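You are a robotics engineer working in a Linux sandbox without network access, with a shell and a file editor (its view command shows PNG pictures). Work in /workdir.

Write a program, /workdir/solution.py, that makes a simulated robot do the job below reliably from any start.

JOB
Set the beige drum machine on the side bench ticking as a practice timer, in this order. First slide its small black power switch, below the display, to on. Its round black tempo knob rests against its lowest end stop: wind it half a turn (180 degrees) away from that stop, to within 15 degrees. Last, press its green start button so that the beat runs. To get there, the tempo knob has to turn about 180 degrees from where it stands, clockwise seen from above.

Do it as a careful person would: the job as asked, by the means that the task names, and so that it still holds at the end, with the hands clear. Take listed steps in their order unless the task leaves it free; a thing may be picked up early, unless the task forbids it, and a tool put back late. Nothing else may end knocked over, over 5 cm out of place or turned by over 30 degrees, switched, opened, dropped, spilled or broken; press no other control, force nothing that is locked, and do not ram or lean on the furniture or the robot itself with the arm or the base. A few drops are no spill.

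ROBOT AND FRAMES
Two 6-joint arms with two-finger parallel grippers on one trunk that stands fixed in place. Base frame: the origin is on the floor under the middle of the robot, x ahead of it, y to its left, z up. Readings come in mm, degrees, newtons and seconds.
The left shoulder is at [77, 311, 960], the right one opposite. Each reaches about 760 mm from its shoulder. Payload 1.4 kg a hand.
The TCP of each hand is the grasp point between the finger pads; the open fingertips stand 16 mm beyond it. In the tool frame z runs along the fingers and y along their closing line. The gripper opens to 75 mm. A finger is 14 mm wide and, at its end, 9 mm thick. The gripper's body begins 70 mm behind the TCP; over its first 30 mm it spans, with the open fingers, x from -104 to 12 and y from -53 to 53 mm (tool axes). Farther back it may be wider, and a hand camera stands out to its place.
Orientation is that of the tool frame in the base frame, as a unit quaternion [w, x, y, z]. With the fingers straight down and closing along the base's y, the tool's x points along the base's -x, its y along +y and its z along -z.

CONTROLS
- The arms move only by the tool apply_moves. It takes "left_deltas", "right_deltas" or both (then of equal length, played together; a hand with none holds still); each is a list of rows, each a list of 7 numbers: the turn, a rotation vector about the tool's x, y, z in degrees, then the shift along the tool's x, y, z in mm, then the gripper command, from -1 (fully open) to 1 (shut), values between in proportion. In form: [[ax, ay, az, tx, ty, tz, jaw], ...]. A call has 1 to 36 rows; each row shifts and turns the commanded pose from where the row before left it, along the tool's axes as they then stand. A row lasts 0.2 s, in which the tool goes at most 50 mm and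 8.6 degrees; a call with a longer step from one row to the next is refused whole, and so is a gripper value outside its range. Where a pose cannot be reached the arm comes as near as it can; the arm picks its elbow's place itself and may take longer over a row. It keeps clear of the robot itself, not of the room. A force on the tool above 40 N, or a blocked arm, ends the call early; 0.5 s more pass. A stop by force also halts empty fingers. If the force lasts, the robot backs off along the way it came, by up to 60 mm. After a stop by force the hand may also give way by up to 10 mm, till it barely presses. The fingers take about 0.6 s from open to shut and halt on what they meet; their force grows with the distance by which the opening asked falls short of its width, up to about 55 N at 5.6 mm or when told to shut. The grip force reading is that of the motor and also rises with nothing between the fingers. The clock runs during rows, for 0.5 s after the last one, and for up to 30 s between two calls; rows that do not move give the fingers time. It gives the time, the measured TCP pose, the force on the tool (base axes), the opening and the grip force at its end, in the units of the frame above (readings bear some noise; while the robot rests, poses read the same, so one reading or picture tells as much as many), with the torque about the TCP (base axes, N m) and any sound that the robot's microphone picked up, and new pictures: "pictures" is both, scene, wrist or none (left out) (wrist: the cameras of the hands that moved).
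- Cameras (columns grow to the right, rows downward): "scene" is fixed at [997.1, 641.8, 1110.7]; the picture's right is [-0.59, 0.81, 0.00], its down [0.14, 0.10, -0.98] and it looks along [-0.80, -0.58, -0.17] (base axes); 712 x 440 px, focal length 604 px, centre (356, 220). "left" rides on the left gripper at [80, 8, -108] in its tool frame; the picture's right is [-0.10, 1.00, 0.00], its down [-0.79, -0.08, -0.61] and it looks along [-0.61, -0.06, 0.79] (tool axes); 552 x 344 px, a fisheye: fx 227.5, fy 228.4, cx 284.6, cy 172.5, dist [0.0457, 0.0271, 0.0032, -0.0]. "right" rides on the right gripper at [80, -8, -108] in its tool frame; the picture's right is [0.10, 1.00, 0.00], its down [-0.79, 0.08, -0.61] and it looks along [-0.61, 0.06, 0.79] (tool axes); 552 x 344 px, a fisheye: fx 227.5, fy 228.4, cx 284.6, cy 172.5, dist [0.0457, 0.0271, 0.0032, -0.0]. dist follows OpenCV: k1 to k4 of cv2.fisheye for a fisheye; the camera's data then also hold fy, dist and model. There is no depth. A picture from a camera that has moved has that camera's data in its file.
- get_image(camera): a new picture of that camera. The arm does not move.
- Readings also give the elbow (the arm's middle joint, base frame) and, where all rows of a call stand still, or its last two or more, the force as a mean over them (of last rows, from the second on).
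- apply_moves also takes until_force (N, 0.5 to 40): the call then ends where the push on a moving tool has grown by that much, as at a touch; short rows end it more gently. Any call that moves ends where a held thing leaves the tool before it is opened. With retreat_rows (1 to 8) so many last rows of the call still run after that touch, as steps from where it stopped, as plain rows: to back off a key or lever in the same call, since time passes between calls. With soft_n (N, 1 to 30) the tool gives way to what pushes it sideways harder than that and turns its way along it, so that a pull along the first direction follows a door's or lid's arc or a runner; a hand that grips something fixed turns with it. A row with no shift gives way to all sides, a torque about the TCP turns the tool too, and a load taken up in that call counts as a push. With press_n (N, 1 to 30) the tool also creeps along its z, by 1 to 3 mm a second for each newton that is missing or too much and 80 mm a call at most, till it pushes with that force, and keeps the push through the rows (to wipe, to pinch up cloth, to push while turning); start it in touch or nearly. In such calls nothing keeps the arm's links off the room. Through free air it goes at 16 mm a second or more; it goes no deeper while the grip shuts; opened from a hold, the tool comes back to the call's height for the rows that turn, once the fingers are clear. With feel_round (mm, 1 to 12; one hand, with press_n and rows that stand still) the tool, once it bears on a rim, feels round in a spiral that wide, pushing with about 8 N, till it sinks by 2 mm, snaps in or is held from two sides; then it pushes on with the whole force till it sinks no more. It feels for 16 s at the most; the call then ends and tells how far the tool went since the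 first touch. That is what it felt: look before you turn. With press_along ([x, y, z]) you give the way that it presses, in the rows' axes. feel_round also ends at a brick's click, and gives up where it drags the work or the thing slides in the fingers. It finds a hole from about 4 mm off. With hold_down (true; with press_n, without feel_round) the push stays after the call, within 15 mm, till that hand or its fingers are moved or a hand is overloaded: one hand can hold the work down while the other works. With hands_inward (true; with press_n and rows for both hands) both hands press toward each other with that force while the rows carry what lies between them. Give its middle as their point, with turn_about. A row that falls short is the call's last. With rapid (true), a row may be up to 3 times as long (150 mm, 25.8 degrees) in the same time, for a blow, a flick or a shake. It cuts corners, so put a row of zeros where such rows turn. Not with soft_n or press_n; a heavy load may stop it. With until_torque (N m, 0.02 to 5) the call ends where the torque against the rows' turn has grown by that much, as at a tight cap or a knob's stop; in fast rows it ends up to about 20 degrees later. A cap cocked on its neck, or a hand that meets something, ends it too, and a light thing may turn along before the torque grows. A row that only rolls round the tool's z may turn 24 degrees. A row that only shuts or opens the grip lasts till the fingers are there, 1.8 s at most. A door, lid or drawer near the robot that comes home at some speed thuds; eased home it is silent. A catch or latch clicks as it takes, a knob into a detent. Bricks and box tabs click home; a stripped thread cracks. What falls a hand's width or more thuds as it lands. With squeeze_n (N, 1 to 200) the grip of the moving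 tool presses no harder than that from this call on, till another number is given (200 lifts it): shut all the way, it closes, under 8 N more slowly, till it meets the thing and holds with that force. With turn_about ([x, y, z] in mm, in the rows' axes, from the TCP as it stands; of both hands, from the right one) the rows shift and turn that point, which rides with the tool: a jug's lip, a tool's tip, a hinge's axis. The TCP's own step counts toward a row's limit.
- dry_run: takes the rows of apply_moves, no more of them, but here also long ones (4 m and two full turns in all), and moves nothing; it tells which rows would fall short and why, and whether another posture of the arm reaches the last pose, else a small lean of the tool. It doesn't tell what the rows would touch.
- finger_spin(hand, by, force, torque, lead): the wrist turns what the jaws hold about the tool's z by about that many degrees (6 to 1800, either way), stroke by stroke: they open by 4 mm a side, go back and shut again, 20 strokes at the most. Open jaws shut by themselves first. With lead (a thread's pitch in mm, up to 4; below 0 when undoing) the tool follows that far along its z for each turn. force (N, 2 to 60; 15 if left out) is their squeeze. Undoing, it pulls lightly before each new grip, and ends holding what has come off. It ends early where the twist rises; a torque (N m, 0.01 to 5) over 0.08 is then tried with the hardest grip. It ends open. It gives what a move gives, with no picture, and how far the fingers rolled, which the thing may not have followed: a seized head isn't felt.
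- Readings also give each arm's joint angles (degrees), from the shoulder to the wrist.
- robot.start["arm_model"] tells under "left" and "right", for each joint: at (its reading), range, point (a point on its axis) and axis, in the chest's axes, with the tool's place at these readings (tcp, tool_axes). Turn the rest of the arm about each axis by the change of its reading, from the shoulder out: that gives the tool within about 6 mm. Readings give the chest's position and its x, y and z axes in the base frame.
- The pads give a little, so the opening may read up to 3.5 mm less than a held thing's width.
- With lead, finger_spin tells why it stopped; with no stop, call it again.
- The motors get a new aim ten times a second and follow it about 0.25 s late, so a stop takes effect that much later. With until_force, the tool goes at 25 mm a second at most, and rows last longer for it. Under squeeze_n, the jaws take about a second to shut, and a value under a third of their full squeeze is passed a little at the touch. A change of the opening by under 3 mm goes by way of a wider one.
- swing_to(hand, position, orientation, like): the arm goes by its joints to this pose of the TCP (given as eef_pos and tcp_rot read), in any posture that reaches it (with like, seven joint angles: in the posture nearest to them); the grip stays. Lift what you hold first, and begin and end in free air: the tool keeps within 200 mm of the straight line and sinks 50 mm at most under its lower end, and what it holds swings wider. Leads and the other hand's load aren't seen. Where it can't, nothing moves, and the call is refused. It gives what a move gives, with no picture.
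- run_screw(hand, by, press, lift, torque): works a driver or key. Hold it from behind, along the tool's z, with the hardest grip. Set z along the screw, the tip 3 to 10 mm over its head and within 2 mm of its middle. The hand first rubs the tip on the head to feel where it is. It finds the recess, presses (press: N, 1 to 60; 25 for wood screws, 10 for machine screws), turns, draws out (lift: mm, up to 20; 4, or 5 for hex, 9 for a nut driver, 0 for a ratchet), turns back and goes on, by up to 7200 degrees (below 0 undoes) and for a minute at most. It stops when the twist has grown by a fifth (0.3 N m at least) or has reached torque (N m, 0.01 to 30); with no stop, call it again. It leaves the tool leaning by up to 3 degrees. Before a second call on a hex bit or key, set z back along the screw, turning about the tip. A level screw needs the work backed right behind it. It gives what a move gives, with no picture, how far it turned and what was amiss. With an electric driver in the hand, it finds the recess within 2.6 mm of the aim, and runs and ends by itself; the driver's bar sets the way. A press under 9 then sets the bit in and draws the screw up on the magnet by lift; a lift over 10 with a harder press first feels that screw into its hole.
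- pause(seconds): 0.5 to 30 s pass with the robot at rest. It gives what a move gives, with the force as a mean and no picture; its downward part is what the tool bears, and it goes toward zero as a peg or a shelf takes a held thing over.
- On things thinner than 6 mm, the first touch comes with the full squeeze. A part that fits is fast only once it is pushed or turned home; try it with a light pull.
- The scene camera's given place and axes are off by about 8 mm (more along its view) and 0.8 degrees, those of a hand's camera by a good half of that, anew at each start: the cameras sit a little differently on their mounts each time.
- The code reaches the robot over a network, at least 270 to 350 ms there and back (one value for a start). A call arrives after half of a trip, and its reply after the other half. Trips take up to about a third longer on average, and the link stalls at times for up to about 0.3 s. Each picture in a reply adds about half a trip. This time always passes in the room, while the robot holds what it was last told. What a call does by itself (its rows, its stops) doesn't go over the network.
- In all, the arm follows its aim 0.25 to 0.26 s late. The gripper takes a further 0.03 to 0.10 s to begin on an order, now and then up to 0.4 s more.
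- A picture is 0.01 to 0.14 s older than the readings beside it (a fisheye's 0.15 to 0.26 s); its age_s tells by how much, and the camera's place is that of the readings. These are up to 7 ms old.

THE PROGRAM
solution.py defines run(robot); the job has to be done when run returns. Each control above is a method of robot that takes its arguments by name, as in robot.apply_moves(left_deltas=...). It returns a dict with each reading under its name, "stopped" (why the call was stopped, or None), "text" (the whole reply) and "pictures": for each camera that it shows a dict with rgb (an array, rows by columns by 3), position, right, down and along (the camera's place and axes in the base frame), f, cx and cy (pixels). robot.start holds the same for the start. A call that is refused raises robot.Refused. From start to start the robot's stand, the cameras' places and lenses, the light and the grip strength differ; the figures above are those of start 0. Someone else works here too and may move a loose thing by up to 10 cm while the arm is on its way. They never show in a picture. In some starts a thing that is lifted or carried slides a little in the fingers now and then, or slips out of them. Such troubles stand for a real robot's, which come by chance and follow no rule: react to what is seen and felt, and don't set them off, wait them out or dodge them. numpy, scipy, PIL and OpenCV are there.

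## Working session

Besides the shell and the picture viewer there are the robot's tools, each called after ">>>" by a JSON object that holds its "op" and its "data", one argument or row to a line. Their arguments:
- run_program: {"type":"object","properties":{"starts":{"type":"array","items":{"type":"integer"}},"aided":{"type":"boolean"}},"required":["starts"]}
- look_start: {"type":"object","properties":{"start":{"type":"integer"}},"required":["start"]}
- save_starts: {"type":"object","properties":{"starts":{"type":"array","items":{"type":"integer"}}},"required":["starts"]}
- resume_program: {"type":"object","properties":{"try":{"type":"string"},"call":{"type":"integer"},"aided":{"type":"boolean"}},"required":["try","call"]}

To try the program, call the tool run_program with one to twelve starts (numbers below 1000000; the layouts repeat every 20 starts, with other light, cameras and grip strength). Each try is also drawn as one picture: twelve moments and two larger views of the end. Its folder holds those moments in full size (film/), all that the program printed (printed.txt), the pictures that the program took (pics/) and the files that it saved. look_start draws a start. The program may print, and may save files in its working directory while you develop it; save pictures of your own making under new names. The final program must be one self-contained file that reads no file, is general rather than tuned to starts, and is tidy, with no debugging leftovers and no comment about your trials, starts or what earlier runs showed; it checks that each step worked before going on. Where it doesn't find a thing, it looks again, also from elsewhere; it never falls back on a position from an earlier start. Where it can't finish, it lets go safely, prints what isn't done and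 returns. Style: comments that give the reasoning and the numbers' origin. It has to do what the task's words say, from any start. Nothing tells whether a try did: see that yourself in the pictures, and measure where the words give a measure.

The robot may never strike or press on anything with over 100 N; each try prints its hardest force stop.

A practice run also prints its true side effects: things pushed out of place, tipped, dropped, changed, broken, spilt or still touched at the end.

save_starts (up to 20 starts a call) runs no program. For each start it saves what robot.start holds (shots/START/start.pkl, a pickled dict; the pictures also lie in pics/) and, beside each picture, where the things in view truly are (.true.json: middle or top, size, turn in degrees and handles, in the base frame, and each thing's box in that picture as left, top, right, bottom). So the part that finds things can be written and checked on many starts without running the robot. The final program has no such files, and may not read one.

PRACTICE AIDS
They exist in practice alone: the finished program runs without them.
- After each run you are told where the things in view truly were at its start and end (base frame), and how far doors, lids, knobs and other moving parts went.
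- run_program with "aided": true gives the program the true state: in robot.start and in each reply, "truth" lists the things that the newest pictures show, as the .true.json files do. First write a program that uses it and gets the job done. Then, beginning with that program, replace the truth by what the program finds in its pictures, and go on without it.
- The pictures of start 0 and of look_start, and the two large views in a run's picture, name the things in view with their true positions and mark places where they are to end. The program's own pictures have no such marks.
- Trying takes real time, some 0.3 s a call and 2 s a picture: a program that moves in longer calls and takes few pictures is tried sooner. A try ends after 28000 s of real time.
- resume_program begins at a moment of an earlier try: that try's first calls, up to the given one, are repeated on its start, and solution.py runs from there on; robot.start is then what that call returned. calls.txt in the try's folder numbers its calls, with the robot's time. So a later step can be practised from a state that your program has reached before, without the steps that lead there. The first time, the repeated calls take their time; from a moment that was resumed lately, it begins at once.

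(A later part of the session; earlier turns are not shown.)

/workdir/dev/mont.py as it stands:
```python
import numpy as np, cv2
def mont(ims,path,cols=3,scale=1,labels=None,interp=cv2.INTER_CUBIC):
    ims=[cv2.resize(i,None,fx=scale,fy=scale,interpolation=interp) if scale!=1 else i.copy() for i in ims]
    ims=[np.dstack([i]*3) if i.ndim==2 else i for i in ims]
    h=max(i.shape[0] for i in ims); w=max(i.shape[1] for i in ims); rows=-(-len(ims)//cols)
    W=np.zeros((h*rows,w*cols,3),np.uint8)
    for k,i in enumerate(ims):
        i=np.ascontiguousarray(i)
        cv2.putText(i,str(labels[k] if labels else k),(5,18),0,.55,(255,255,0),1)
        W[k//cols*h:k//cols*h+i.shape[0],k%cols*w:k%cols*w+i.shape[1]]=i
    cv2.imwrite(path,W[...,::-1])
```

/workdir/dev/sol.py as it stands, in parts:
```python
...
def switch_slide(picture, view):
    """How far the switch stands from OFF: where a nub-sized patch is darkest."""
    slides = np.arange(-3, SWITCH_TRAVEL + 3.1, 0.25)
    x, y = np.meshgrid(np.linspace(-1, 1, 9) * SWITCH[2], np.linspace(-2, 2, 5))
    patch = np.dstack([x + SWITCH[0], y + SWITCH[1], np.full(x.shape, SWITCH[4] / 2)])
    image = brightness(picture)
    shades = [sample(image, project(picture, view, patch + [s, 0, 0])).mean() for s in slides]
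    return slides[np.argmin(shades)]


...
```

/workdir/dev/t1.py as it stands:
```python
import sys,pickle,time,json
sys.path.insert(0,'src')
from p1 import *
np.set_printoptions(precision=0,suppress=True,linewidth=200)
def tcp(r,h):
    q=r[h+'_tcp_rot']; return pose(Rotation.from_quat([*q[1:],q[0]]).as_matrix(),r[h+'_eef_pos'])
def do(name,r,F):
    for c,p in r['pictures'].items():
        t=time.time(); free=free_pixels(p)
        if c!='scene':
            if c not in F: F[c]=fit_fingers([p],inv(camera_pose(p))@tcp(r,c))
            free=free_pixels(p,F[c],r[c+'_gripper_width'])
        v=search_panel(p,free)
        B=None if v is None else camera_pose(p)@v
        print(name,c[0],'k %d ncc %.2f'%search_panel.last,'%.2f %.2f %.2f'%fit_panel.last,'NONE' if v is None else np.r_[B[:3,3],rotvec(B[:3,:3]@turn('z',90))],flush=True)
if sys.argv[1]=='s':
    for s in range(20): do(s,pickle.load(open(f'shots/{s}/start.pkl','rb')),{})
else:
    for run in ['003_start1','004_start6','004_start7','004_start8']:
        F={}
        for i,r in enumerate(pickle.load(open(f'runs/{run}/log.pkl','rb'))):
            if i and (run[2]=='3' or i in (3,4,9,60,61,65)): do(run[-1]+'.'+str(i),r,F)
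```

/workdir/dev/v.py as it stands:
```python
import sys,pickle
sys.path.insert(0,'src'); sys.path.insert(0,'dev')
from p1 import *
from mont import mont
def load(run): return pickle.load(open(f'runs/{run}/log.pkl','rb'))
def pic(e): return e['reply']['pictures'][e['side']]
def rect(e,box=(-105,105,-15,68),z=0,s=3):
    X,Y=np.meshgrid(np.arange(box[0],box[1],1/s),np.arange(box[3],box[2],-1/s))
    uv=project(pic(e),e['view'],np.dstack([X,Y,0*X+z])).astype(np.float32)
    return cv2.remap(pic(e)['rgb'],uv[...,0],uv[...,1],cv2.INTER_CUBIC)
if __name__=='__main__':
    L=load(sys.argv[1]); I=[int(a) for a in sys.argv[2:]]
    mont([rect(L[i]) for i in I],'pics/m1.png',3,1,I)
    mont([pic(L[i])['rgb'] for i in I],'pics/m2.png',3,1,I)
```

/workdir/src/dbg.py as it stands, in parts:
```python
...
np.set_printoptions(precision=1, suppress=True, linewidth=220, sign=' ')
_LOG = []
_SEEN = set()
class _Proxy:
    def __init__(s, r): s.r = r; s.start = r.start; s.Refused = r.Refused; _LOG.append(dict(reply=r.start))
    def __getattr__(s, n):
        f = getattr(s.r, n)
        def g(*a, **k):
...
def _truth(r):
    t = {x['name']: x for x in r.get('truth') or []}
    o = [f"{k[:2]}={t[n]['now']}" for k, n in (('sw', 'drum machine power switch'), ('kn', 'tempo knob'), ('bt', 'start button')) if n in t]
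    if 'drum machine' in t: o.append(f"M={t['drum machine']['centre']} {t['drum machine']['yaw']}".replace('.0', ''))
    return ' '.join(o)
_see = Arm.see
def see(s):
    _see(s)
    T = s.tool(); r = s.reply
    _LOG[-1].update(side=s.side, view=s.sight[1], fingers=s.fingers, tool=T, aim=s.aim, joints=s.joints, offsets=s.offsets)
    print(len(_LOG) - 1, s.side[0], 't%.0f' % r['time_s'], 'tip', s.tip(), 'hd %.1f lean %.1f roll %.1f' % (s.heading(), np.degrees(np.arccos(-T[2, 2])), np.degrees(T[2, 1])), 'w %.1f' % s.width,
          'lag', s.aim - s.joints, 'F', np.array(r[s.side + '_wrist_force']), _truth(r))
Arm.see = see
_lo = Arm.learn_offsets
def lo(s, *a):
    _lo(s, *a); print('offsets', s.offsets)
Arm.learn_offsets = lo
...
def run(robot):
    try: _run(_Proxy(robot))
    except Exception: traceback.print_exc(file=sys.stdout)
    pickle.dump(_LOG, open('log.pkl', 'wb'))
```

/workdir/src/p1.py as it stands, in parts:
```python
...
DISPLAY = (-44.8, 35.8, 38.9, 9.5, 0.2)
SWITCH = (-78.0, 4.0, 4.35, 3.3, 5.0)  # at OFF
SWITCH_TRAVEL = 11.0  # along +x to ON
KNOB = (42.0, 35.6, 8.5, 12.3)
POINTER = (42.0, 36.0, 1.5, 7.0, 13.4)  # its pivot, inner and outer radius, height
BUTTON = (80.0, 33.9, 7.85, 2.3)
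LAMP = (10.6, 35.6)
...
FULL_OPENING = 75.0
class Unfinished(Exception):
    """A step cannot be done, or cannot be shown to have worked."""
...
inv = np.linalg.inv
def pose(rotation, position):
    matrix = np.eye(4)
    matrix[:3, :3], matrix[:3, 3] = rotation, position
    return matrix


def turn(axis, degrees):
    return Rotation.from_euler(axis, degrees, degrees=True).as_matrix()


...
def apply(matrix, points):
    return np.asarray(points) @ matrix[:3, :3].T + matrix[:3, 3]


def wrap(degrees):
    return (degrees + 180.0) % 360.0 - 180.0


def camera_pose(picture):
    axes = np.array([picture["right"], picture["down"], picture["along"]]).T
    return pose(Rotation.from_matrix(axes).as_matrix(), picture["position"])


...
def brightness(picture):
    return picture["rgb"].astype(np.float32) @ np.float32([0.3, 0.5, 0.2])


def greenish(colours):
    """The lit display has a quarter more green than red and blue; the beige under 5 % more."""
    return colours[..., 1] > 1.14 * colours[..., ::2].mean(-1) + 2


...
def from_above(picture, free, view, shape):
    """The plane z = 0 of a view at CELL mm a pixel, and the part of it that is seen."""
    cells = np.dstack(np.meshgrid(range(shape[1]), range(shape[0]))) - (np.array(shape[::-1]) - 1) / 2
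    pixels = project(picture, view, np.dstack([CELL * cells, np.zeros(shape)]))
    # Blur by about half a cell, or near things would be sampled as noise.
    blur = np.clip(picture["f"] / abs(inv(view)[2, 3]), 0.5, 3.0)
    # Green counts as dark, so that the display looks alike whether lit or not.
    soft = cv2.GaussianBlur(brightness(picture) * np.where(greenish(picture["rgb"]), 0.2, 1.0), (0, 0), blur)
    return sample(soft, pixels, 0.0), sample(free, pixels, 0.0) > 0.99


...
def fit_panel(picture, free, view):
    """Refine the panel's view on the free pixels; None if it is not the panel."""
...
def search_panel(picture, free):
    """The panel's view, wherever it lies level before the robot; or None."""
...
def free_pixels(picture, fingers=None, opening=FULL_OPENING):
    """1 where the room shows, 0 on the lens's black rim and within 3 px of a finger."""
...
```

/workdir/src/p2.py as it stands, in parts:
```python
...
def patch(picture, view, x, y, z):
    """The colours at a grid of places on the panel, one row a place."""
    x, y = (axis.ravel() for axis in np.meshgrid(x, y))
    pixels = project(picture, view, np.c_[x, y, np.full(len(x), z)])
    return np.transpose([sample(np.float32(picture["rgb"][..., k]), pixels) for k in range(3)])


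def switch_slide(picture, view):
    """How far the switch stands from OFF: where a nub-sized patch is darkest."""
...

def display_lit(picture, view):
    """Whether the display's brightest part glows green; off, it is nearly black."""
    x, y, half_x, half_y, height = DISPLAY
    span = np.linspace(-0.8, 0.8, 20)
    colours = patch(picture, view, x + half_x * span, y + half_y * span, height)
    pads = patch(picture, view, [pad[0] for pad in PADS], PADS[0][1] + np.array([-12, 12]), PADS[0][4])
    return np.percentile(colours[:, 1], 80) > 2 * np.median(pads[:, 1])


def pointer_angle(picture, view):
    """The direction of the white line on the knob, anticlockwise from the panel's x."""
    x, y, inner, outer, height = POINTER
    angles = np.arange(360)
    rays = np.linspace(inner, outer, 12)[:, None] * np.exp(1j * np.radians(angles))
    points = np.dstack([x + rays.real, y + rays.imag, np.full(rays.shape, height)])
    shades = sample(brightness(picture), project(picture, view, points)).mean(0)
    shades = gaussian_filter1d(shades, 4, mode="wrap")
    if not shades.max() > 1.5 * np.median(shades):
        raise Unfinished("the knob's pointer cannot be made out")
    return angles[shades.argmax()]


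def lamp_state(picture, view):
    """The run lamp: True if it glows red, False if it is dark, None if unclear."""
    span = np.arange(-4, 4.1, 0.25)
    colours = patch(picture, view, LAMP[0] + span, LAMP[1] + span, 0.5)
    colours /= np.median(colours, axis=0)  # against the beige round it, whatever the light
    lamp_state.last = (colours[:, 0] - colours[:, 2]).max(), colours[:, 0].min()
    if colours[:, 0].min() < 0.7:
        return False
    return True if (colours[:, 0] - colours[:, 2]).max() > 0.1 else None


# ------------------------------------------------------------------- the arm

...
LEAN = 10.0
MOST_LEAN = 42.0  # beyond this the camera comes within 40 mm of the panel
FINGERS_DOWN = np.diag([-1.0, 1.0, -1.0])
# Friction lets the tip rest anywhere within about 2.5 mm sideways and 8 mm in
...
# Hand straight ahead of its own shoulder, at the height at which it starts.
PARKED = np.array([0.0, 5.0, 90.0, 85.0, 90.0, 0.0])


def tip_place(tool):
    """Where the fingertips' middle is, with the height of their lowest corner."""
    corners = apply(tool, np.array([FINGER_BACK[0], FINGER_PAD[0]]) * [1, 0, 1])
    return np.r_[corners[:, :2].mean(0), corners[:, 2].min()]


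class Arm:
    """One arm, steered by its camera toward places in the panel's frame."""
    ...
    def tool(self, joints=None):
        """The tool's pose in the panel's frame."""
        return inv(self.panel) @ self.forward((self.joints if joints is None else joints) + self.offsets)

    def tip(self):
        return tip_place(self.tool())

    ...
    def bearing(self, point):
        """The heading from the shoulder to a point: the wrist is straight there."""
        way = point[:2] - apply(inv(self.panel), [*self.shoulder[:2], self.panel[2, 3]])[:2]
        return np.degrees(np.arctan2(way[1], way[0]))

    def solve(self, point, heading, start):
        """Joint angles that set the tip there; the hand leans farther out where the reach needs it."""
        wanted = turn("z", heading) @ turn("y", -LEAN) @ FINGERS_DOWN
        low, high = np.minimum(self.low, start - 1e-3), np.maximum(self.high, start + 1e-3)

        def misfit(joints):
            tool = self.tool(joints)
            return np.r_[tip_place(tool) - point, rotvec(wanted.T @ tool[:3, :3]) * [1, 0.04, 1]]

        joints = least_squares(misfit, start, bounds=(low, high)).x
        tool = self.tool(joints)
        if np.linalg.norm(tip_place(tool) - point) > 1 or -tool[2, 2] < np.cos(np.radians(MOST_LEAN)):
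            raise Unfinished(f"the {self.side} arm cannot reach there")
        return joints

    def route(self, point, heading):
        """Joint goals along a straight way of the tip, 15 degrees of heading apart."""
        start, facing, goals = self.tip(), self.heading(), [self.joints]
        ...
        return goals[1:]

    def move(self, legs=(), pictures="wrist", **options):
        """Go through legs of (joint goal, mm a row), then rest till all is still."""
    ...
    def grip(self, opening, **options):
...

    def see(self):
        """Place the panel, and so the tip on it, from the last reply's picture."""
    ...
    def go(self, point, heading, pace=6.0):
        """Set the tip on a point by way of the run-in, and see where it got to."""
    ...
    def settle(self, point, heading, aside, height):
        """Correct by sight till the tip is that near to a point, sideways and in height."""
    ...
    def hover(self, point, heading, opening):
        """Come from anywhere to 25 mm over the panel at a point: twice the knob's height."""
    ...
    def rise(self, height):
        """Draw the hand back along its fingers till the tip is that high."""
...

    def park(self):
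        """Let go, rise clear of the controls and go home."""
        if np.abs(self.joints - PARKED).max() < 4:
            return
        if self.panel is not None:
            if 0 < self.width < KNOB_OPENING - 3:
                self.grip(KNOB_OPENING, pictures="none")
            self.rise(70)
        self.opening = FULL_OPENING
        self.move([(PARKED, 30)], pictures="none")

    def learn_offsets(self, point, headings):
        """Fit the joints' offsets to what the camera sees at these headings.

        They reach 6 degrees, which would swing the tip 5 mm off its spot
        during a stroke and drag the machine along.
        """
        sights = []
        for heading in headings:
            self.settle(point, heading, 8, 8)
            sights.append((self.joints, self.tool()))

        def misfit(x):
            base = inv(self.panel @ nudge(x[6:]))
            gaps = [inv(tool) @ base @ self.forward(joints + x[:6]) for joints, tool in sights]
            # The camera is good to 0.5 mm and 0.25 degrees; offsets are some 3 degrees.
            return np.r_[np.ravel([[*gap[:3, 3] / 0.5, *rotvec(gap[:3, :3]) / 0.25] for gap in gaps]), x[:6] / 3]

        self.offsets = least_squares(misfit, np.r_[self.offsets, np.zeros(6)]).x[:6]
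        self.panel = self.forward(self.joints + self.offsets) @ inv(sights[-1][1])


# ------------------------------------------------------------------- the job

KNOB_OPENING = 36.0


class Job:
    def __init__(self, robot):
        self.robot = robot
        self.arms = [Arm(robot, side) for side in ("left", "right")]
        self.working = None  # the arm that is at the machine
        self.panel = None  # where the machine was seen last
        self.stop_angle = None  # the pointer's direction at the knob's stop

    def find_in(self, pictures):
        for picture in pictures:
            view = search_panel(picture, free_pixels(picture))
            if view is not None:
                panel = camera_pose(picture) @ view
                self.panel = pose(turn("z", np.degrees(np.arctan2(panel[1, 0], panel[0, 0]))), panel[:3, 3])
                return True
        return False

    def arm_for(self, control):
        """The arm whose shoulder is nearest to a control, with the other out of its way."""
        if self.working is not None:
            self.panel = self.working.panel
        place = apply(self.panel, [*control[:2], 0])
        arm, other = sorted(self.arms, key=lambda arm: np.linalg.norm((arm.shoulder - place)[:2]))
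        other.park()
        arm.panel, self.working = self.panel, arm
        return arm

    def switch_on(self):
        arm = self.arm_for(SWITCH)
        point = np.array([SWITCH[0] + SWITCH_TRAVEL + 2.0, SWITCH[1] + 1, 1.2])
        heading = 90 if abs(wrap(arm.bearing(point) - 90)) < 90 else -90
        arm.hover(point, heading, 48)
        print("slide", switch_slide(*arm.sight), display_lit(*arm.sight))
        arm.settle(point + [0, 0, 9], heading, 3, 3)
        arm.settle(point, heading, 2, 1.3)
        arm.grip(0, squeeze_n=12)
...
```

```bash
cd /workdir; python - <<'E'
s=open('src/p2.py').read()
head,job=s.split('# ------------------------------------------------------------------- the job')
a=head.index('def display_lit'); b=head.index('def pointer_angle')
head=head[:a]+'''def display_lit(picture, view):
    """Whether the display glows; its text and the fingers may hide most of it."""
    x, y, half_x, half_y, height = DISPLAY
    span = np.linspace(-0.8, 0.8, 20)
    return greenish(patch(picture, view, x + half_x * span, y + half_y * span, height)).mean() > 0.2


'''+head[b:]
a=head.index('def lamp_state'); b=head.index('# ------------------------------------------------------------------- the arm')
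head=head[:a]+'''def lamp_lit(picture, view):
    """Whether the lamp beside the display glows, as it does while the beat runs."""
    span = np.arange(-4, 4.1, 0.25)
    colours = patch(picture, view, LAMP[0] + span, LAMP[1] + span, 0.5)
    red, green, _ = (colours / np.median(colours, axis=0)).T
    # Against the beige round it, the lamp is a quarter redder when lit and a
    # third as bright when dark; the limits lie halfway.
    if (red - green).max() > 0.12:
        return True
    if red.min() < 0.7:
        return False
    raise Unfinished("the run lamp cannot be made out")


'''+head[b:]
head=head.replace('''MOST_LEAN = 42.0  # beyond this the camera comes within 40 mm of the panel
''','''CAMERA = np.array([80.0, 0.0, -108.0])  # in tool axes: as the hand leans out, it nears the panel
''')
head=head.replace('''        if np.linalg.norm(tip_place(tool) - point) > 1 or -tool[2, 2] < np.cos(np.radians(MOST_LEAN)):
''','''        if np.linalg.norm(tip_place(tool) - point) > 1 or apply(tool, CAMERA)[2] < 25:
''')
head=head.replace('''PARKED = np.array([0.0, 5.0, 90.0, 85.0, 90.0, 0.0])
''','''PARKED = np.array([0.0, 5.0, 90.0, 85.0, 90.0, 0.0])
# Other places to look from at that height: inward, farther ahead, outward.
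LOOKOUTS = np.array([[35.0, 5, 90, 85, 90, 0], [20, 20, 70, 75, 90, 0], [-25, 5, 90, 85, 90, 0]])
''')
a=head.index('    def park(self):'); b=head.index('    def learn_offsets')
head=head[:a]+'''    def let_go(self):
        """Open by 8 mm a side from what is held: no farther, with other controls near."""
        if self.opening == 0 and self.width > 4:
            self.grip(min(self.width + 16, FULL_OPENING))

    def park(self):
        """Let go, rise clear of the controls and go home."""
        if np.abs(self.joints - PARKED).max() < 4:
            return
        self.let_go()
        if self.panel is not None:
            self.rise(70)
        self.opening = FULL_OPENING
        self.move([(PARKED, 30)], pictures="none")

'''+head[b:]
job='''# ------------------------------------------------------------------- the job

WIND = 180.0  # clockwise from the knob's stop
# A third of the 15 degrees allowed; the pointer reads true within about 4.
WIND_TOLERANCE = 5.0
# The hand turns up to half of this to each side: farther round, the fingers
# hide much of the panel from the camera.
LONGEST_STROKE = 66.0
# Enough for switch and knob, which move with a few newtons, and gentle to both.
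SQUEEZE = 14.0


def switched_on(sight):
    return switch_slide(*sight) > SWITCH_TRAVEL - 1.5 and display_lit(*sight)


class Job:
    """Each step first reads its control, so a step that broke off can be begun again."""

    def __init__(self, robot):
        self.robot = robot
        self.arms = [Arm(robot, side) for side in ("left", "right")]
        self.working = None  # the arm that is at the machine
        self.stop_angle = None  # the pointer's direction at the knob's stop

    def pictures(self):
        """Ever new pictures of the bench: from where the cameras are, then from elsewhere."""
        for camera in ("right", "left", "scene"):
            yield self.robot.get_image(camera=camera)["pictures"][camera]
        for arm in self.arms:
            self.withdraw()
            for lookout in LOOKOUTS:
                arm.move([(lookout, 30)])
                yield arm.reply["pictures"][arm.side]

    def locate(self):
        """The panel's pose in the base frame, laid level."""
        for picture in self.pictures():
            view = search_panel(picture, free_pixels(picture))
            if view is not None:
                panel = camera_pose(picture) @ view
                return pose(turn("z", np.degrees(np.arctan2(panel[1, 0], panel[0, 0]))), panel[:3, 3])
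        raise Unfinished("the drum machine was not found")

    def arm_for(self, control):
        """The arm whose shoulder is nearest to a control, with the other out of its way."""
        panel = self.locate() if self.working is None else self.working.panel
        place = apply(panel, [*control[:2], 0])
        arm, other = sorted(self.arms, key=lambda arm: np.linalg.norm((arm.shoulder - place)[:2]))
        other.park()
        arm.panel, self.working = panel, arm
        return arm

    def withdraw(self):
        """Take both hands home; the machine is looked for anew after that."""
        self.working = None
        for arm in self.arms:
            for _ in range(2):  # a move that was stopped is worth one more go
                try:
                    arm.park()
                except Unfinished as why:
                    print("While withdrawing:", why)

    def wound(self, sight):
        """How far the knob stands from its stop; the 90 degrees it cannot reach are split evenly."""
        return (self.stop_angle - pointer_angle(*sight) + 45) % 360 - 45

    def switch_on(self):
        """Shut the fingers over ON: one of them sweeps the nub there, the other ends the push."""
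        arm = self.arm_for(SWITCH)
        # A millimetre past ON, to reach the switch's end; and just off the
        # panel, as fingers that rest on it drag the light machine along.
        point = np.array([SWITCH[0] + SWITCH_TRAVEL + 1, SWITCH[1] + 1, 1.6])
        heading = 90 if abs(wrap(arm.bearing(point) - 90)) < 90 else -90
        arm.hover(point, heading, 46)  # leaves 6 mm between finger and nub at OFF
        for _ in range(3):
            if switched_on(arm.sight):
                return
            arm.settle(point + [0, 0, 9], heading, 3, 4)
            arm.settle(point, heading, 2, 1.2)
            arm.grip(0, pictures="none", squeeze_n=SQUEEZE)
            arm.let_go()
            arm.go(point + [0, 0, 25], heading)
            arm.grip(46)
            arm.see()
        raise Unfinished("the switch does not stay on")

    def wind_knob(self):
        """Turn the knob in strokes, reading its pointer after each."""
        arm = self.arm_for(KNOB)
        # Holds the knob's upper 7 mm and stays above the start button beside it.
        point = np.array([*POINTER[:2], 5.0])
        middle = arm.bearing(point)
        arm.hover(point, middle, 2 * KNOB[2] + 16)
        sights = arm.learn_offsets(point + [0, 0, 25], middle + np.array([0, -30, 30]))
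        if self.stop_angle is None:
            angles = np.array([pointer_angle(*sight) for sight in sights])
            self.stop_angle = angles[0] + np.median(wrap(angles - angles[0]))
        for _ in range(7):
            rest = WIND - self.wound(arm.sight)
            if abs(rest) <= WIND_TOLERANCE:
                return
            stroke = rest / np.ceil(abs(rest) / LONGEST_STROKE)
            arm.settle(point, middle + stroke / 2, 2, 1.8)
            arm.grip(0, squeeze_n=SQUEEZE)
            if abs(arm.width - 2 * KNOB[2]) > 3.5:  # what the pads give
                raise Unfinished("the fingers did not close on the knob")
            arm.see()
            arm.move([(goal, 5) for goal in arm.route(arm.tip(), arm.heading() - stroke)], pictures="none")
            arm.let_go()
            arm.see()
        raise Unfinished("the knob does not follow the fingers")

    def start_beat(self):
        """Press the button with the shut fingers: once only, as a second press stops the beat."""
        arm = self.arm_for(BUTTON)
        heading = arm.bearing(np.array(BUTTON))
        # The leaning fingers touch with their near corner, so aim a little beyond the middle.
        point = np.array([*BUTTON[:2], BUTTON[3]]) + turn("z", heading) @ [2.5, 0, 0]
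        arm.hover(point, heading, 0)
        # The soft arm gives about 0.4 N a millimetre and the button takes 3 N.
        for depth in (14, 18, 22):
            if lamp_lit(*arm.sight):
                break
            arm.settle(point + [0, 0, 7], heading, 2, 2.5)
            down, up = (arm.solve(point + [0, 0, z], heading, arm.joints) for z in (-depth, 35))
            arm.move([(down, 5)] * 4 + [(up, 10)])  # three rows at the bottom, for the arm to get there
            arm.see()
        if not lamp_lit(*arm.sight):
            raise Unfinished("the beat does not start")

    def attempt(self, step):
        """Whether a step worked, in up to four goes with a fresh look before each new one."""
        for _ in range(4):
            try:
                step()
                return True
            except Unfinished as why:
                print("Backing off:", why)
                self.withdraw()
        return False


def run(robot):
    job = Job(robot)
    steps = {"slide the power switch to on": job.switch_on,
             "wind the tempo knob half a turn": job.wind_knob,
             "start the beat": job.start_beat}
    left = list(steps)
    while left and job.attempt(steps[left[0]]):
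        left.pop(0)
    job.withdraw()
    print("Not done: " + "; ".join(left) if left else "Done: switched on, knob wound half a turn, beat running.")
'''
head=head.replace('''        during a stroke and drag the machine along.
        """
        sights = []
        for heading in headings:
            self.settle(point, heading, 8, 8)
            sights.append((self.joints, self.tool()))
''','''        during a stroke and drag the machine along. Gives the sights taken.
        """
        sights, stands = [], []
        for heading in headings:
            self.settle(point, heading, 8, 8)
            sights.append(self.sight)
            stands.append((self.joints, self.tool()))
''').replace("for joints, tool in sights]","for joints, tool in stands]").replace('''inv(sights[-1][1])
''','''inv(stands[-1][1])
        return sights
''')
open('src/p2.py','w').write(head+job)
s=open('src/dbg.py').read()
s=s.replace("    _lo(s, *a); print('offsets', s.offsets)","    o = _lo(s, *a); print('offsets', s.offsets, [pointer_angle(*x) for x in o]); return o")
s=s.replace("_truth(r))\n","_truth(r), _read(s))\n")
s=s.replace("_see = Arm.see","""def _read(s):
    o = ['%.2f/%.2f' % (fit_panel.last[0], fit_panel.last[2]), 'sl%.1f' % switch_slide(*s.sight), 'D%d' % display_lit(*s.sight)]
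    for f in (lambda: 'p%d' % wrap(225 - pointer_angle(*s.sight) - 90).__add__(90), lambda: 'L%d' % lamp_lit(*s.sight)):
        try: o.append(f())
        except Unfinished: o.append('?')
    return ' '.join(o)
_see = Arm.see""")
s=s.replace("    pickle.dump(_LOG","    sys.stdout = sys.__stdout__ if False else sys.stdout\n    pickle.dump(_LOG")
# print into a file, keep the tool's reply short
s=s.replace("_LOG = []","""_LOG = []
_print = print
_out = open('trace.txt', 'w')
def print(*a, **k):
    _print(*a, file=_out, flush=True)
    if str(a[0]).startswith(('Back', 'Not', 'Done', 'While')): _print(*a)""")
open('src/dbg.py','w').write(s)
E
cat src/p1.py src/p2.py src/dbg.py > solution.py; cd /tmp && python -c "import sys; sys.path.insert(0,'/workdir'); import solution"
```

```text
(no output)
```

>>> {"op": "run_program", "data": {
  "starts": [0,1,3,4],
  "aided": true
}}

```text
start 0: the program ran to its end; ended at 1 s after 1 calls; force stops 0; side effects: none; picture: runs/010_start0/film.png
truly, at the start (base frame, mm): drum machine power switch middle [514.0, 78.0, 788.0], slid to 0.0 (shut 0.0, open 11.0); tempo knob middle [546.0, -42.0, 792.0], turned to 0.0 degrees (shut 0.0, open 270.0); start button middle [544.0, -80.0, 786.0], slid to -0.0 (shut 0.0, open 2.0); clap pad middle [474.0, -69.0, 787.0], slid to -0.0 (shut 0.0, open 2.0); hat pad middle [474.0, -23.0, 787.0], slid to -0.0 (shut 0.0, open 2.0); snare pad middle [474.0, 23.0, 787.0], slid to -0.0 (shut 0.0, open 2.0); drum machine middle [510.0, 0.0, 770.0], turned -90.0 degrees; kick pad middle [474.0, 69.0, 787.0], slid to -0.0 (shut 0.0, open 2.0)
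truly, at the end (base frame, mm): drum machine power switch middle [514.0, 78.0, 788.0], slid to 0.0 (shut 0.0, open 11.0); tempo knob middle [546.0, -42.0, 792.0], turned to 0.0 degrees (shut 0.0, open 270.0); start button middle [544.0, -80.0, 786.0], slid to -0.0 (shut 0.0, open 2.0); clap pad middle [474.0, -69.0, 787.0], slid to -0.0 (shut 0.0, open 2.0); hat pad middle [474.0, -23.0, 787.0], slid to -0.0 (shut 0.0, open 2.0); snare pad middle [474.0, 23.0, 787.0], slid to -0.0 (shut 0.0, open 2.0); drum machine middle [510.0, 0.0, 770.0], turned -90.0 degrees; kick pad middle [474.0, 69.0, 787.0], slid to -0.0 (shut 0.0, open 2.0)
truly, parts that move: drum machine power switch slides from 0 (shut) to 11 (open) mm: 0 at the start, 0 to 0 on the way, 0 at the end; tempo knob turns from 0 (shut) to 270 (open) degrees: 0 at the start, 0 to 0 on the way, 0 at the end; start button slides from 0 (shut) to 2 (open) mm: -0 at the start, -0 to -0 on the way, -0 at the end; clap pad slides from 0 (shut) to 2 (open) mm: -0 at the start, -0 to -0 on the way, -0 at the end; hat pad slides from 0 (shut) to 2 (open) mm: -0 at the start, -0 to -0 on the way, -0 at the end; snare pad slides from 0 (shut) to 2 (open) mm: -0 at the start, -0 to -0 on the way, -0 at the end; kick pad slides from 0 (shut) to 2 (open) mm: -0 at the start, -0 to -0 on the way, -0 at the end
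Traceback (most recent call last):
  File "solution.py", line 817, in run
    try: _run(_Proxy(robot))
         ~~~~^^^^^^^^^^^^^^^
  File "solution.py", line 766, in run
    while left and job.attempt(steps[left[0]]):
                   ~~~~~~~~~~~^^^^^^^^^^^^^^^^
  File "solution.py", line 752, in attempt
    step()
    ~~~~^^
  File "solution.py", line 686, in switch_on
    arm = self.arm_for(SWITCH)
  File "solution.py", line 663, in arm_for
    panel = self.locate() if self.working is None else self.working.panel
            ~~~~~~~~~~~^^
  File "solution.py", line 655, in locate
    view = search_panel(picture, free_pixels(picture))
  File "solution.py", line 269, in search_panel
    _, score, _, corner = cv2.minMaxLoc(cv2.matchTemplate(turned, sketch, cv2.TM_CCOEFF_NORMED))
                                        ~~~~~~~~~~~~~~~~~^^^^^^^^^^^^^^^^^^^^^^^^^^^^^^^^^^^^^^
cv2.error: OpenCV(4.12.0) /io/opencv/modules/imgproc/src/templmatch.cpp:1168: error: (-215:Assertion failed) (depth == CV_8U || depth == CV_32F) && type == _templ.type() && _img.dims() <= 2 in function 'matchTemplate'

start 1: the program ran to its end; ended at 1 s after 1 calls; force stops 0; side effects: none; picture: runs/010_start1/film.png
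truly, at the start (base frame, mm): drum machine power switch middle [414.0, 78.0, 788.0], slid to 0.0 (shut 0.0, open 11.0); tempo knob middle [446.0, -42.0, 792.0], turned to 0.0 degrees (shut 0.0, open 270.0); start button middle [444.0, -80.0, 786.0], slid to -0.0 (shut 0.0, open 2.0); clap pad middle [374.0, -69.0, 787.0], slid to -0.0 (shut 0.0, open 2.0); kick pad middle [374.0, 69.0, 787.0], slid to -0.0 (shut 0.0, open 2.0); hat pad middle [374.0, -23.0, 787.0], slid to -0.0 (shut 0.0, open 2.0); snare pad middle [374.0, 23.0, 787.0], slid to -0.0 (shut 0.0, open 2.0); drum machine middle [410.0, 0.0, 770.0], turned -90.0 degrees; orange usb stick middle [562.0, 140.0, 757.0], turned -90.0 degrees; recorder power switch middle [609.0, -234.0, 786.0], slid to 0.0 (shut 0.0, open 11.0); yellow jack plug middle [597.0, 220.0, 759.0], turned -129.0 degrees; record button middle [631.0, -210.0, 784.0], slid to -0.0 (shut 0.0, open 2.0); yellow jack plug middle [597.0, 280.0, 759.0], turned 126.0 degrees; recorder phantom power button middle [635.0, -235.0, 784.0], slid to -0.0 (shut 0.0, open 2.0); field recorder middle [660.0, -230.0, 768.0], turned -79.0 degrees
truly, at the end (base frame, mm): drum machine power switch middle [414.0, 78.0, 788.0], slid to 0.0 (shut 0.0, open 11.0); tempo knob middle [446.0, -42.0, 792.0], turned to 0.0 degrees (shut 0.0, open 270.0); start button middle [444.0, -80.0, 786.0], slid to -0.0 (shut 0.0, open 2.0); clap pad middle [374.0, -69.0, 787.0], slid to -0.0 (shut 0.0, open 2.0); kick pad middle [374.0, 69.0, 787.0], slid to -0.0 (shut 0.0, open 2.0); hat pad middle [374.0, -23.0, 787.0], slid to -0.0 (shut 0.0, open 2.0); snare pad middle [374.0, 23.0, 787.0], slid to -0.0 (shut 0.0, open 2.0); drum machine middle [410.0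, 0.0, 770.0], turned -90.0 degrees; orange usb stick middle [562.0, 140.0, 757.0], turned -90.0 degrees; recorder power switch middle [609.0, -234.0, 786.0], slid to 0.0 (shut 0.0, open 11.0); yellow jack plug middle [597.0, 220.0, 759.0], turned -129.0 degrees; record button middle [631.0, -210.0, 784.0], slid to -0.0 (shut 0.0, open 2.0); yellow jack plug middle [597.0, 280.0, 759.0], turned 126.0 degrees; recorder phantom power button middle [635.0, -235.0, 784.0], slid to -0.0 (shut 0.0, open 2.0); field recorder middle [660.0, -230.0, 768.0], turned -79.0 degrees
truly, parts that move: drum machine power switch slides from 0 (shut) to 11 (open) mm: 0 at the start, 0 to 0 on the way, 0 at the end; tempo knob turns from 0 (shut) to 270 (open) degrees: 0 at the start, 0 to 0 on the way, 0 at the end; start button slides from 0 (shut) to 2 (open) mm: -0 at the start, -0 to -0 on the way, -0 at the end; clap pad slides from 0 (shut) to 2 (open) mm: -0 at the start, -0 to -0 on the way, -0 at the end; kick pad slides from 0 (shut) to 2 (open) mm: -0 at the start, -0 to -0 on the way, -0 at the end; hat pad slides from 0 (shut) to 2 (open) mm: -0 at the start, -0 to -0 on the way, -0 at the end; snare pad slides from 0 (shut) to 2 (open) mm: -0 at the start, -0 to -0 on the way, -0 at the end; recorder power switch slides from 0 (shut) to 11 (open) mm: 0 at the start, 0 to 0 on the way, 0 at the end
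Traceback (most recent call last):
  File "solution.py", line 817, in run
    try: _run(_Proxy(robot))
         ~~~~^^^^^^^^^^^^^^^
  File "solution.py", line 766, in run
    while left and job.attempt(steps[left[0]]):
                   ~~~~~~~~~~~^^^^^^^^^^^^^^^^
  File "solution.py", line 752, in attempt
    step()
    ~~~~^^
  File "solution.py", line 686, in switch_on
    arm = self.arm_for(SWITCH)
  File "solution.py", line 663, in arm_for
    panel = self.locate() if self.working is None else self.working.panel
            ~~~~~~~~~~~^^
  File "solution.py", line 655, in locate
    view = search_panel(picture, free_pixels(picture))
  File "solution.py", line 269, in search_panel
    _, score, _, corner = cv2.minMaxLoc(cv2.matchTemplate(turned, sketch, cv2.TM_CCOEFF_NORMED))
                                        ~~~~~~~~~~~~~~~~~^^^^^^^^^^^^^^^^^^^^^^^^^^^^^^^^^^^^^^
cv2.error: OpenCV(4.12.0) /io/opencv/modules/imgproc/src/templmatch.cpp:1168: error: (-215:Assertion failed) (depth == CV_8U || depth == CV_32F) && type == _templ.type() && _img.dims() <= 2 in function 'matchTemplate'

start 3: the program ran to its end; ended at 1 s after 1 calls; force stops 0; side effects: none; picture: runs/010_start3/film.png
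truly, at the start (base frame, mm): tempo knob middle [546.0, -42.0, 792.0], turned to 0.0 degrees (shut 0.0, open 270.0); start button middle [544.0, -80.0, 786.0], slid to -0.0 (shut 0.0, open 2.0); clap pad middle [474.0, -69.0, 787.0], slid to -0.0 (shut 0.0, open 2.0); hat pad middle [474.0, -23.0, 787.0], slid to -0.0 (shut 0.0, open 2.0); snare pad middle [474.0, 23.0, 787.0], slid to -0.0 (shut 0.0, open 2.0); kick pad middle [474.0, 69.0, 787.0], slid to -0.0 (shut 0.0, open 2.0); drum machine middle [510.0, 0.0, 770.0], turned -90.0 degrees
truly, at the end (base frame, mm): tempo knob middle [546.0, -42.0, 792.0], turned to 0.0 degrees (shut 0.0, open 270.0); start button middle [544.0, -80.0, 786.0], slid to -0.0 (shut 0.0, open 2.0); clap pad middle [474.0, -69.0, 787.0], slid to -0.0 (shut 0.0, open 2.0); hat pad middle [474.0, -23.0, 787.0], slid to -0.0 (shut 0.0, open 2.0); snare pad middle [474.0, 23.0, 787.0], slid to -0.0 (shut 0.0, open 2.0); kick pad middle [474.0, 69.0, 787.0], slid to -0.0 (shut 0.0, open 2.0); drum machine middle [510.0, 0.0, 770.0], turned -90.0 degrees
truly, parts that move: tempo knob turns from 0 (shut) to 270 (open) degrees: 0 at the start, 0 to 0 on the way, 0 at the end; start button slides from 0 (shut) to 2 (open) mm: -0 at the start, -0 to -0 on the way, -0 at the end; clap pad slides from 0 (shut) to 2 (open) mm: -0 at the start, -0 to -0 on the way, -0 at the end; hat pad slides from 0 (shut) to 2 (open) mm: -0 at the start, -0 to -0 on the way, -0 at the end; snare pad slides from 0 (shut) to 2 (open) mm: -0 at the start, -0 to -0 on the way, -0 at the end; kick pad slides from 0 (shut) to 2 (open) mm: -0 at the start, -0 to -0 on the way, -0 at the end
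Traceback (most recent call last):
  File "solution.py", line 817, in run
    try: _run(_Proxy(robot))
         ~~~~^^^^^^^^^^^^^^^
  File "solution.py", line 766, in run
    while left and job.attempt(steps[left[0]]):
                   ~~~~~~~~~~~^^^^^^^^^^^^^^^^
  File "solution.py", line 752, in attempt
    step()
    ~~~~^^
  File "solution.py", line 686, in switch_on
    arm = self.arm_for(SWITCH)
  File "solution.py", line 663, in arm_for
    panel = self.locate() if self.working is None else self.working.panel
            ~~~~~~~~~~~^^
  File "solution.py", line 655, in locate
    view = search_panel(picture, free_pixels(picture))
  File "solution.py", line 269, in search_panel
    _, score, _, corner = cv2.minMaxLoc(cv2.matchTemplate(turned, sketch, cv2.TM_CCOEFF_NORMED))
                                        ~~~~~~~~~~~~~~~~~^^^^^^^^^^^^^^^^^^^^^^^^^^^^^^^^^^^^^^
cv2.error: OpenCV(4.12.0) /io/opencv/modules/imgproc/src/templmatch.cpp:1168: error: (-215:Assertion failed) (depth == CV_8U || depth == CV_32F) && type == _templ.type() && _img.dims() <= 2 in function 'matchTemplate'

start 4: the program ran to its end; ended at 1 s after 1 calls; force stops 0; side effects: none; picture: runs/010_start4/film.png
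truly, at the start (base frame, mm): drum machine power switch middle [414.0, 78.0, 788.0], slid to 0.0 (shut 0.0, open 11.0); tempo knob middle [446.0, -42.0, 792.0], turned to 0.0 degrees (shut 0.0, open 270.0); start button middle [444.0, -80.0, 786.0], slid to -0.0 (shut 0.0, open 2.0); kick pad middle [374.0, 69.0, 787.0], slid to -0.0 (shut 0.0, open 2.0); clap pad middle [374.0, -69.0, 787.0], slid to -0.0 (shut 0.0, open 2.0); snare pad middle [374.0, 23.0, 787.0], slid to -0.0 (shut 0.0, open 2.0); hat pad middle [374.0, -23.0, 787.0], slid to -0.0 (shut 0.0, open 2.0); drum machine middle [410.0, 0.0, 770.0], turned -90.0 degrees; orange usb stick middle [562.0, 140.0, 757.0], turned -90.0 degrees; recorder power switch middle [609.0, -234.0, 786.0], slid to 0.0 (shut 0.0, open 11.0); yellow jack plug middle [597.0, 220.0, 759.0], turned -129.0 degrees; record button middle [631.0, -210.0, 784.0], slid to -0.0 (shut 0.0, open 2.0); yellow jack plug middle [597.0, 280.0, 759.0], turned 126.0 degrees; recorder phantom power button middle [635.0, -235.0, 784.0], slid to -0.0 (shut 0.0, open 2.0); play button middle [640.0, -259.0, 784.0], slid to -0.0 (shut 0.0, open 2.0)
truly, at the end (base frame, mm): drum machine power switch middle [414.0, 78.0, 788.0], slid to 0.0 (shut 0.0, open 11.0); tempo knob middle [446.0, -42.0, 792.0], turned to 0.0 degrees (shut 0.0, open 270.0); start button middle [444.0, -80.0, 786.0], slid to -0.0 (shut 0.0, open 2.0); kick pad middle [374.0, 69.0, 787.0], slid to -0.0 (shut 0.0, open 2.0); clap pad middle [374.0, -69.0, 787.0], slid to -0.0 (shut 0.0, open 2.0); snare pad middle [374.0, 23.0, 787.0], slid to -0.0 (shut 0.0, open 2.0); hat pad middle [374.0, -23.0, 787.0], slid to -0.0 (shut 0.0, open 2.0); drum machine middle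 [410.0, 0.0, 770.0], turned -90.0 degrees; orange usb stick middle [562.0, 140.0, 757.0], turned -90.0 degrees; recorder power switch middle [609.0, -234.0, 786.0], slid to 0.0 (shut 0.0, open 11.0); yellow jack plug middle [597.0, 220.0, 759.0], turned -129.0 degrees; record button middle [631.0, -210.0, 784.0], slid to -0.0 (shut 0.0, open 2.0); yellow jack plug middle [597.0, 280.0, 759.0], turned 126.0 degrees; recorder phantom power button middle [635.0, -235.0, 784.0], slid to -0.0 (shut 0.0, open 2.0); play button middle [640.0, -259.0, 784.0], slid to -0.0 (shut 0.0, open 2.0)
truly, parts that move: drum machine power switch slides from 0 (shut) to 11 (open) mm: 0 at the start, 0 to 0 on the way, 0 at the end; tempo knob turns from 0 (shut) to 270 (open) degrees: 0 at the start, 0 to 0 on the way, 0 at the end; start button slides from 0 (shut) to 2 (open) mm: -0 at the start, -0 to -0 on the way, -0 at the end; kick pad slides from 0 (shut) to 2 (open) mm: -0 at the start, -0 to -0 on the way, -0 at the end; clap pad slides from 0 (shut) to 2 (open) mm: -0 at the start, -0 to -0 on the way, -0 at the end; snare pad slides from 0 (shut) to 2 (open) mm: -0 at the start, -0 to -0 on the way, -0 at the end; hat pad slides from 0 (shut) to 2 (open) mm: -0 at the start, -0 to -0 on the way, -0 at the end; recorder power switch slides from 0 (shut) to 11 (open) mm: 0 at the start, 0 to 0 on the way, 0 at the end
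Traceback (most recent call last):
  File "solution.py", line 817, in run
    try: _run(_Proxy(robot))
         ~~~~^^^^^^^^^^^^^^^
  File "solution.py", line 766, in run
    while left and job.attempt(steps[left[0]]):
                   ~~~~~~~~~~~^^^^^^^^^^^^^^^^
  File "solution.py", line 752, in attempt
    step()
    ~~~~^^
  File "solution.py", line 686, in switch_on
    arm = self.arm_for(SWITCH)
  File "solution.py", line 663, in arm_for
    panel = self.locate() if self.working is None else self.working.panel
            ~~~~~~~~~~~^^
  File "solution.py", line 655, in locate
    view = search_panel(picture, free_pixels(picture))
  File "solution.py", line 269, in search_panel
    _, score, _, corner = cv2.minMaxLoc(cv2.matchTemplate(turned, sketch, cv2.TM_CCOEFF_NORMED))
                                        ~~~~~~~~~~~~~~~~~^^^^^^^^^^^^^^^^^^^^^^^^^^^^^^^^^^^^^^
cv2.error: OpenCV(4.12.0) /io/opencv/modules/imgproc/src/templmatch.cpp:1168: error: (-215:Assertion failed) (depth == CV_8U || depth == CV_32F) && type == _templ.type() && _img.dims() <= 2 in function 'matchTemplate'
```

```bash
cd /workdir; python - <<'E'
s=open('src/p1.py').read()
s=s.replace('''    soft = cv2.GaussianBlur(brightness(picture) * np.where(greenish(picture["rgb"]), 0.2, 1.0), (0, 0), blur)
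''','''    image = brightness(picture)
    image[greenish(picture["rgb"])] *= 0.2
    soft = cv2.GaussianBlur(image, (0, 0), blur)
''')
open('src/p1.py','w').write(s)
E
cat > dev/t2.py <<'E'
import sys; sys.path.insert(0,'dev')
from v import *
for r in sys.argv[1:]:
    L=load(r); o=[]
    for i,e in enumerate(L):
        if 'view' in e and i>7 and (i<24 or i%4==0):
            p=pic(e); v=search_panel(p,free_pixels(p,e['fingers'],e['reply'][e['side']+'_gripper_width']))
            o.append('%d:%s'%(i,'NONE' if v is None else 'k%d/%.1f'%(search_panel.last[0],np.linalg.norm((inv(v)@e['view'])[:3,3]))))
    print(r,*o,flush=True)
E
(python dev/t1.py s > /tmp/t1s.txt &  python dev/t2.py 009_start0 009_start1 009_start2; wait); grep -c . /tmp/t1s.txt; grep NONE /tmp/t1s.txt; grep -v NONE /tmp/t1s.txt | awk '{print $1,$2,$4,$7,$9,$10,$11,$12,$13}' | paste - - - | cut -c1-170
```

```text
009_start0 8:k0/0.0 9:k0/0.0 10:k0/0.0 11:k0/0.0 12:k0/0.0 15:k0/0.0 16:k0/0.0
009_start1 8:k0/0.0 9:k0/0.0 10:k0/0.0 13:k0/0.0 14:k0/0.0
009_start2 8:k0/0.0 9:k0/0.0 10:k0/0.0 13:k0/0.0 14:k0/0.0 16:k0/0.0 17:k0/0.0 18:k0/0.0 19:k0/0.0 20:k0/0.0 21:k0/0.0 22:k0/0.0 23:k0/0.0 24:k0/0.0 28:k0/0.0 36:k0/0.0 40:k0/0.0 44:k0/0.0
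60
1 s k 7 ncc 0.36 0.21 1.00 0.00 NONE
6 s k 7 ncc 0.41 0.58 0.70 0.00 NONE
6 l k 7 ncc 0.39 0.46 1.00 0.00 NONE
9 s k 7 ncc 0.38 0.00 1.00 0.00 NONE
0 s 0 0.72 0.73 [497. -3. 779. 0.	0 r 0 0.97 0.89 [506. 5. 784. -0.	0 l 0 0.84 0.82 [511. -12. 801. -1.
1 r 0 0.97 0.89 [418. 10. 786. 1.	1 l 0 0.97 0.88 [428. 3. 788. -1.	2 s 0 0.97 0.83 [465. 9. 784. 0.
2 r 0 0.96 0.88 [448. 21. 795. 3.	2 l 0 0.82 0.83 [481. 4. 795. -1.	3 s 0 0.93 0.85 [509. 2. 785. 0.
3 r 0 0.95 0.88 [500. -13. 770. -1.	3 l 0 0.74 0.86 [517. 12. 772. 1.	4 s 0 0.81 0.68 [411. -7. 793. -0.
4 r 0 0.94 0.87 [392. 10. 791. 1.	4 l 0 0.99 0.86 [413. 3. 790. -1.	5 s 0 0.99 0.82 [444. 4. 789. -0.
5 r 0 0.95 0.89 [463. -33. 770. -5.	5 l 0 0.96 0.90 [463. -25. 802. -4.	6 r 0 0.94 0.87 [507. -4. 795. 1.
7 s 0 0.87 0.80 [414. -3. 795. -1.	7 r 0 0.96 0.88 [396. -31. 781. -2.	7 l 0 0.78 0.83 [408. 10. 767. 1.
8 s 0 0.84 0.75 [456. 2. 796. -1.	8 r 0 0.99 0.87 [459. 10. 794. 4.	8 l 0 0.74 0.81 [464. -18. 796. -2.
9 r 0 0.93 0.87 [498. 17. 788. 2.	9 l 0 0.80 0.83 [516. 10. 772. 1.	10 s 0 0.86 0.71 [417. -8. 798. -1.
10 r 0 0.95 0.88 [408. 21. 797. 1.	10 l 0 0.80 0.82 [444. 33. 757. 3.	11 s 0 0.83 0.80 [453. 2. 797. -0.
11 r 0 0.94 0.88 [461. 9. 800. 0.	11 l 0 0.78 0.84 [455. -4. 771. 1.	12 s 0 0.78 0.69 [506. 16. 786. 0.
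12 r 0 0.95 0.87 [490. 6. 784. 1.	12 l 0 0.76 0.83 [489. -18. 790. -2.	13 s 0 0.79 0.76 [411. -11. 787. -0.
13 r 0 0.97 0.87 [413. -1. 783. 1.	13 l 0 0.73 0.82 [407. 4. 765. 2.	14 s 0 0.95 0.82 [462. 0. 786. -0.
14 r 0 0.99 0.89 [451. -35. 770. -3.	14 l 0 0.96 0.91 [457. -17. 793. -2.	15 s 0 0.96 0.87 [524. 5. 784. 1.
15 r 0 0.95 0.87 [501. 11. 780. 0.	15 l 0 1.00 0.89 [528. 10. 791. 1.	16 s 0 0.82 0.81 [411. -1. 799. 0.
16 r 0 0.98 0.87 [427. 12. 787. 2.	16 l 0 0.98 0.89 [413. -21. 806. -1.	17 s 0 0.91 0.84 [459. 9. 776. 1.
17 r 0 0.99 0.88 [466. 41. 807. 4.	17 l 0 0.79 0.83 [418. -2. 781. 1.	18 s 0 0.95 0.85 [460. -12. 783. 0.
18 r 0 0.95 0.89 [456. -6. 785. -2.	18 l 0 0.77 0.86 [451. 13. 768. 3.	19 s 1 0.69 0.72 [468. -30. 804. -3.
19 r 0 0.99 0.87 [453. -1. 788. 1.	19 l 0 0.76 0.81 [445. -16. 797. -2.	
```

```bash
cd /workdir; cat src/p1.py src/p2.py src/dbg.py > solution.py
```

```text
(no output)
```

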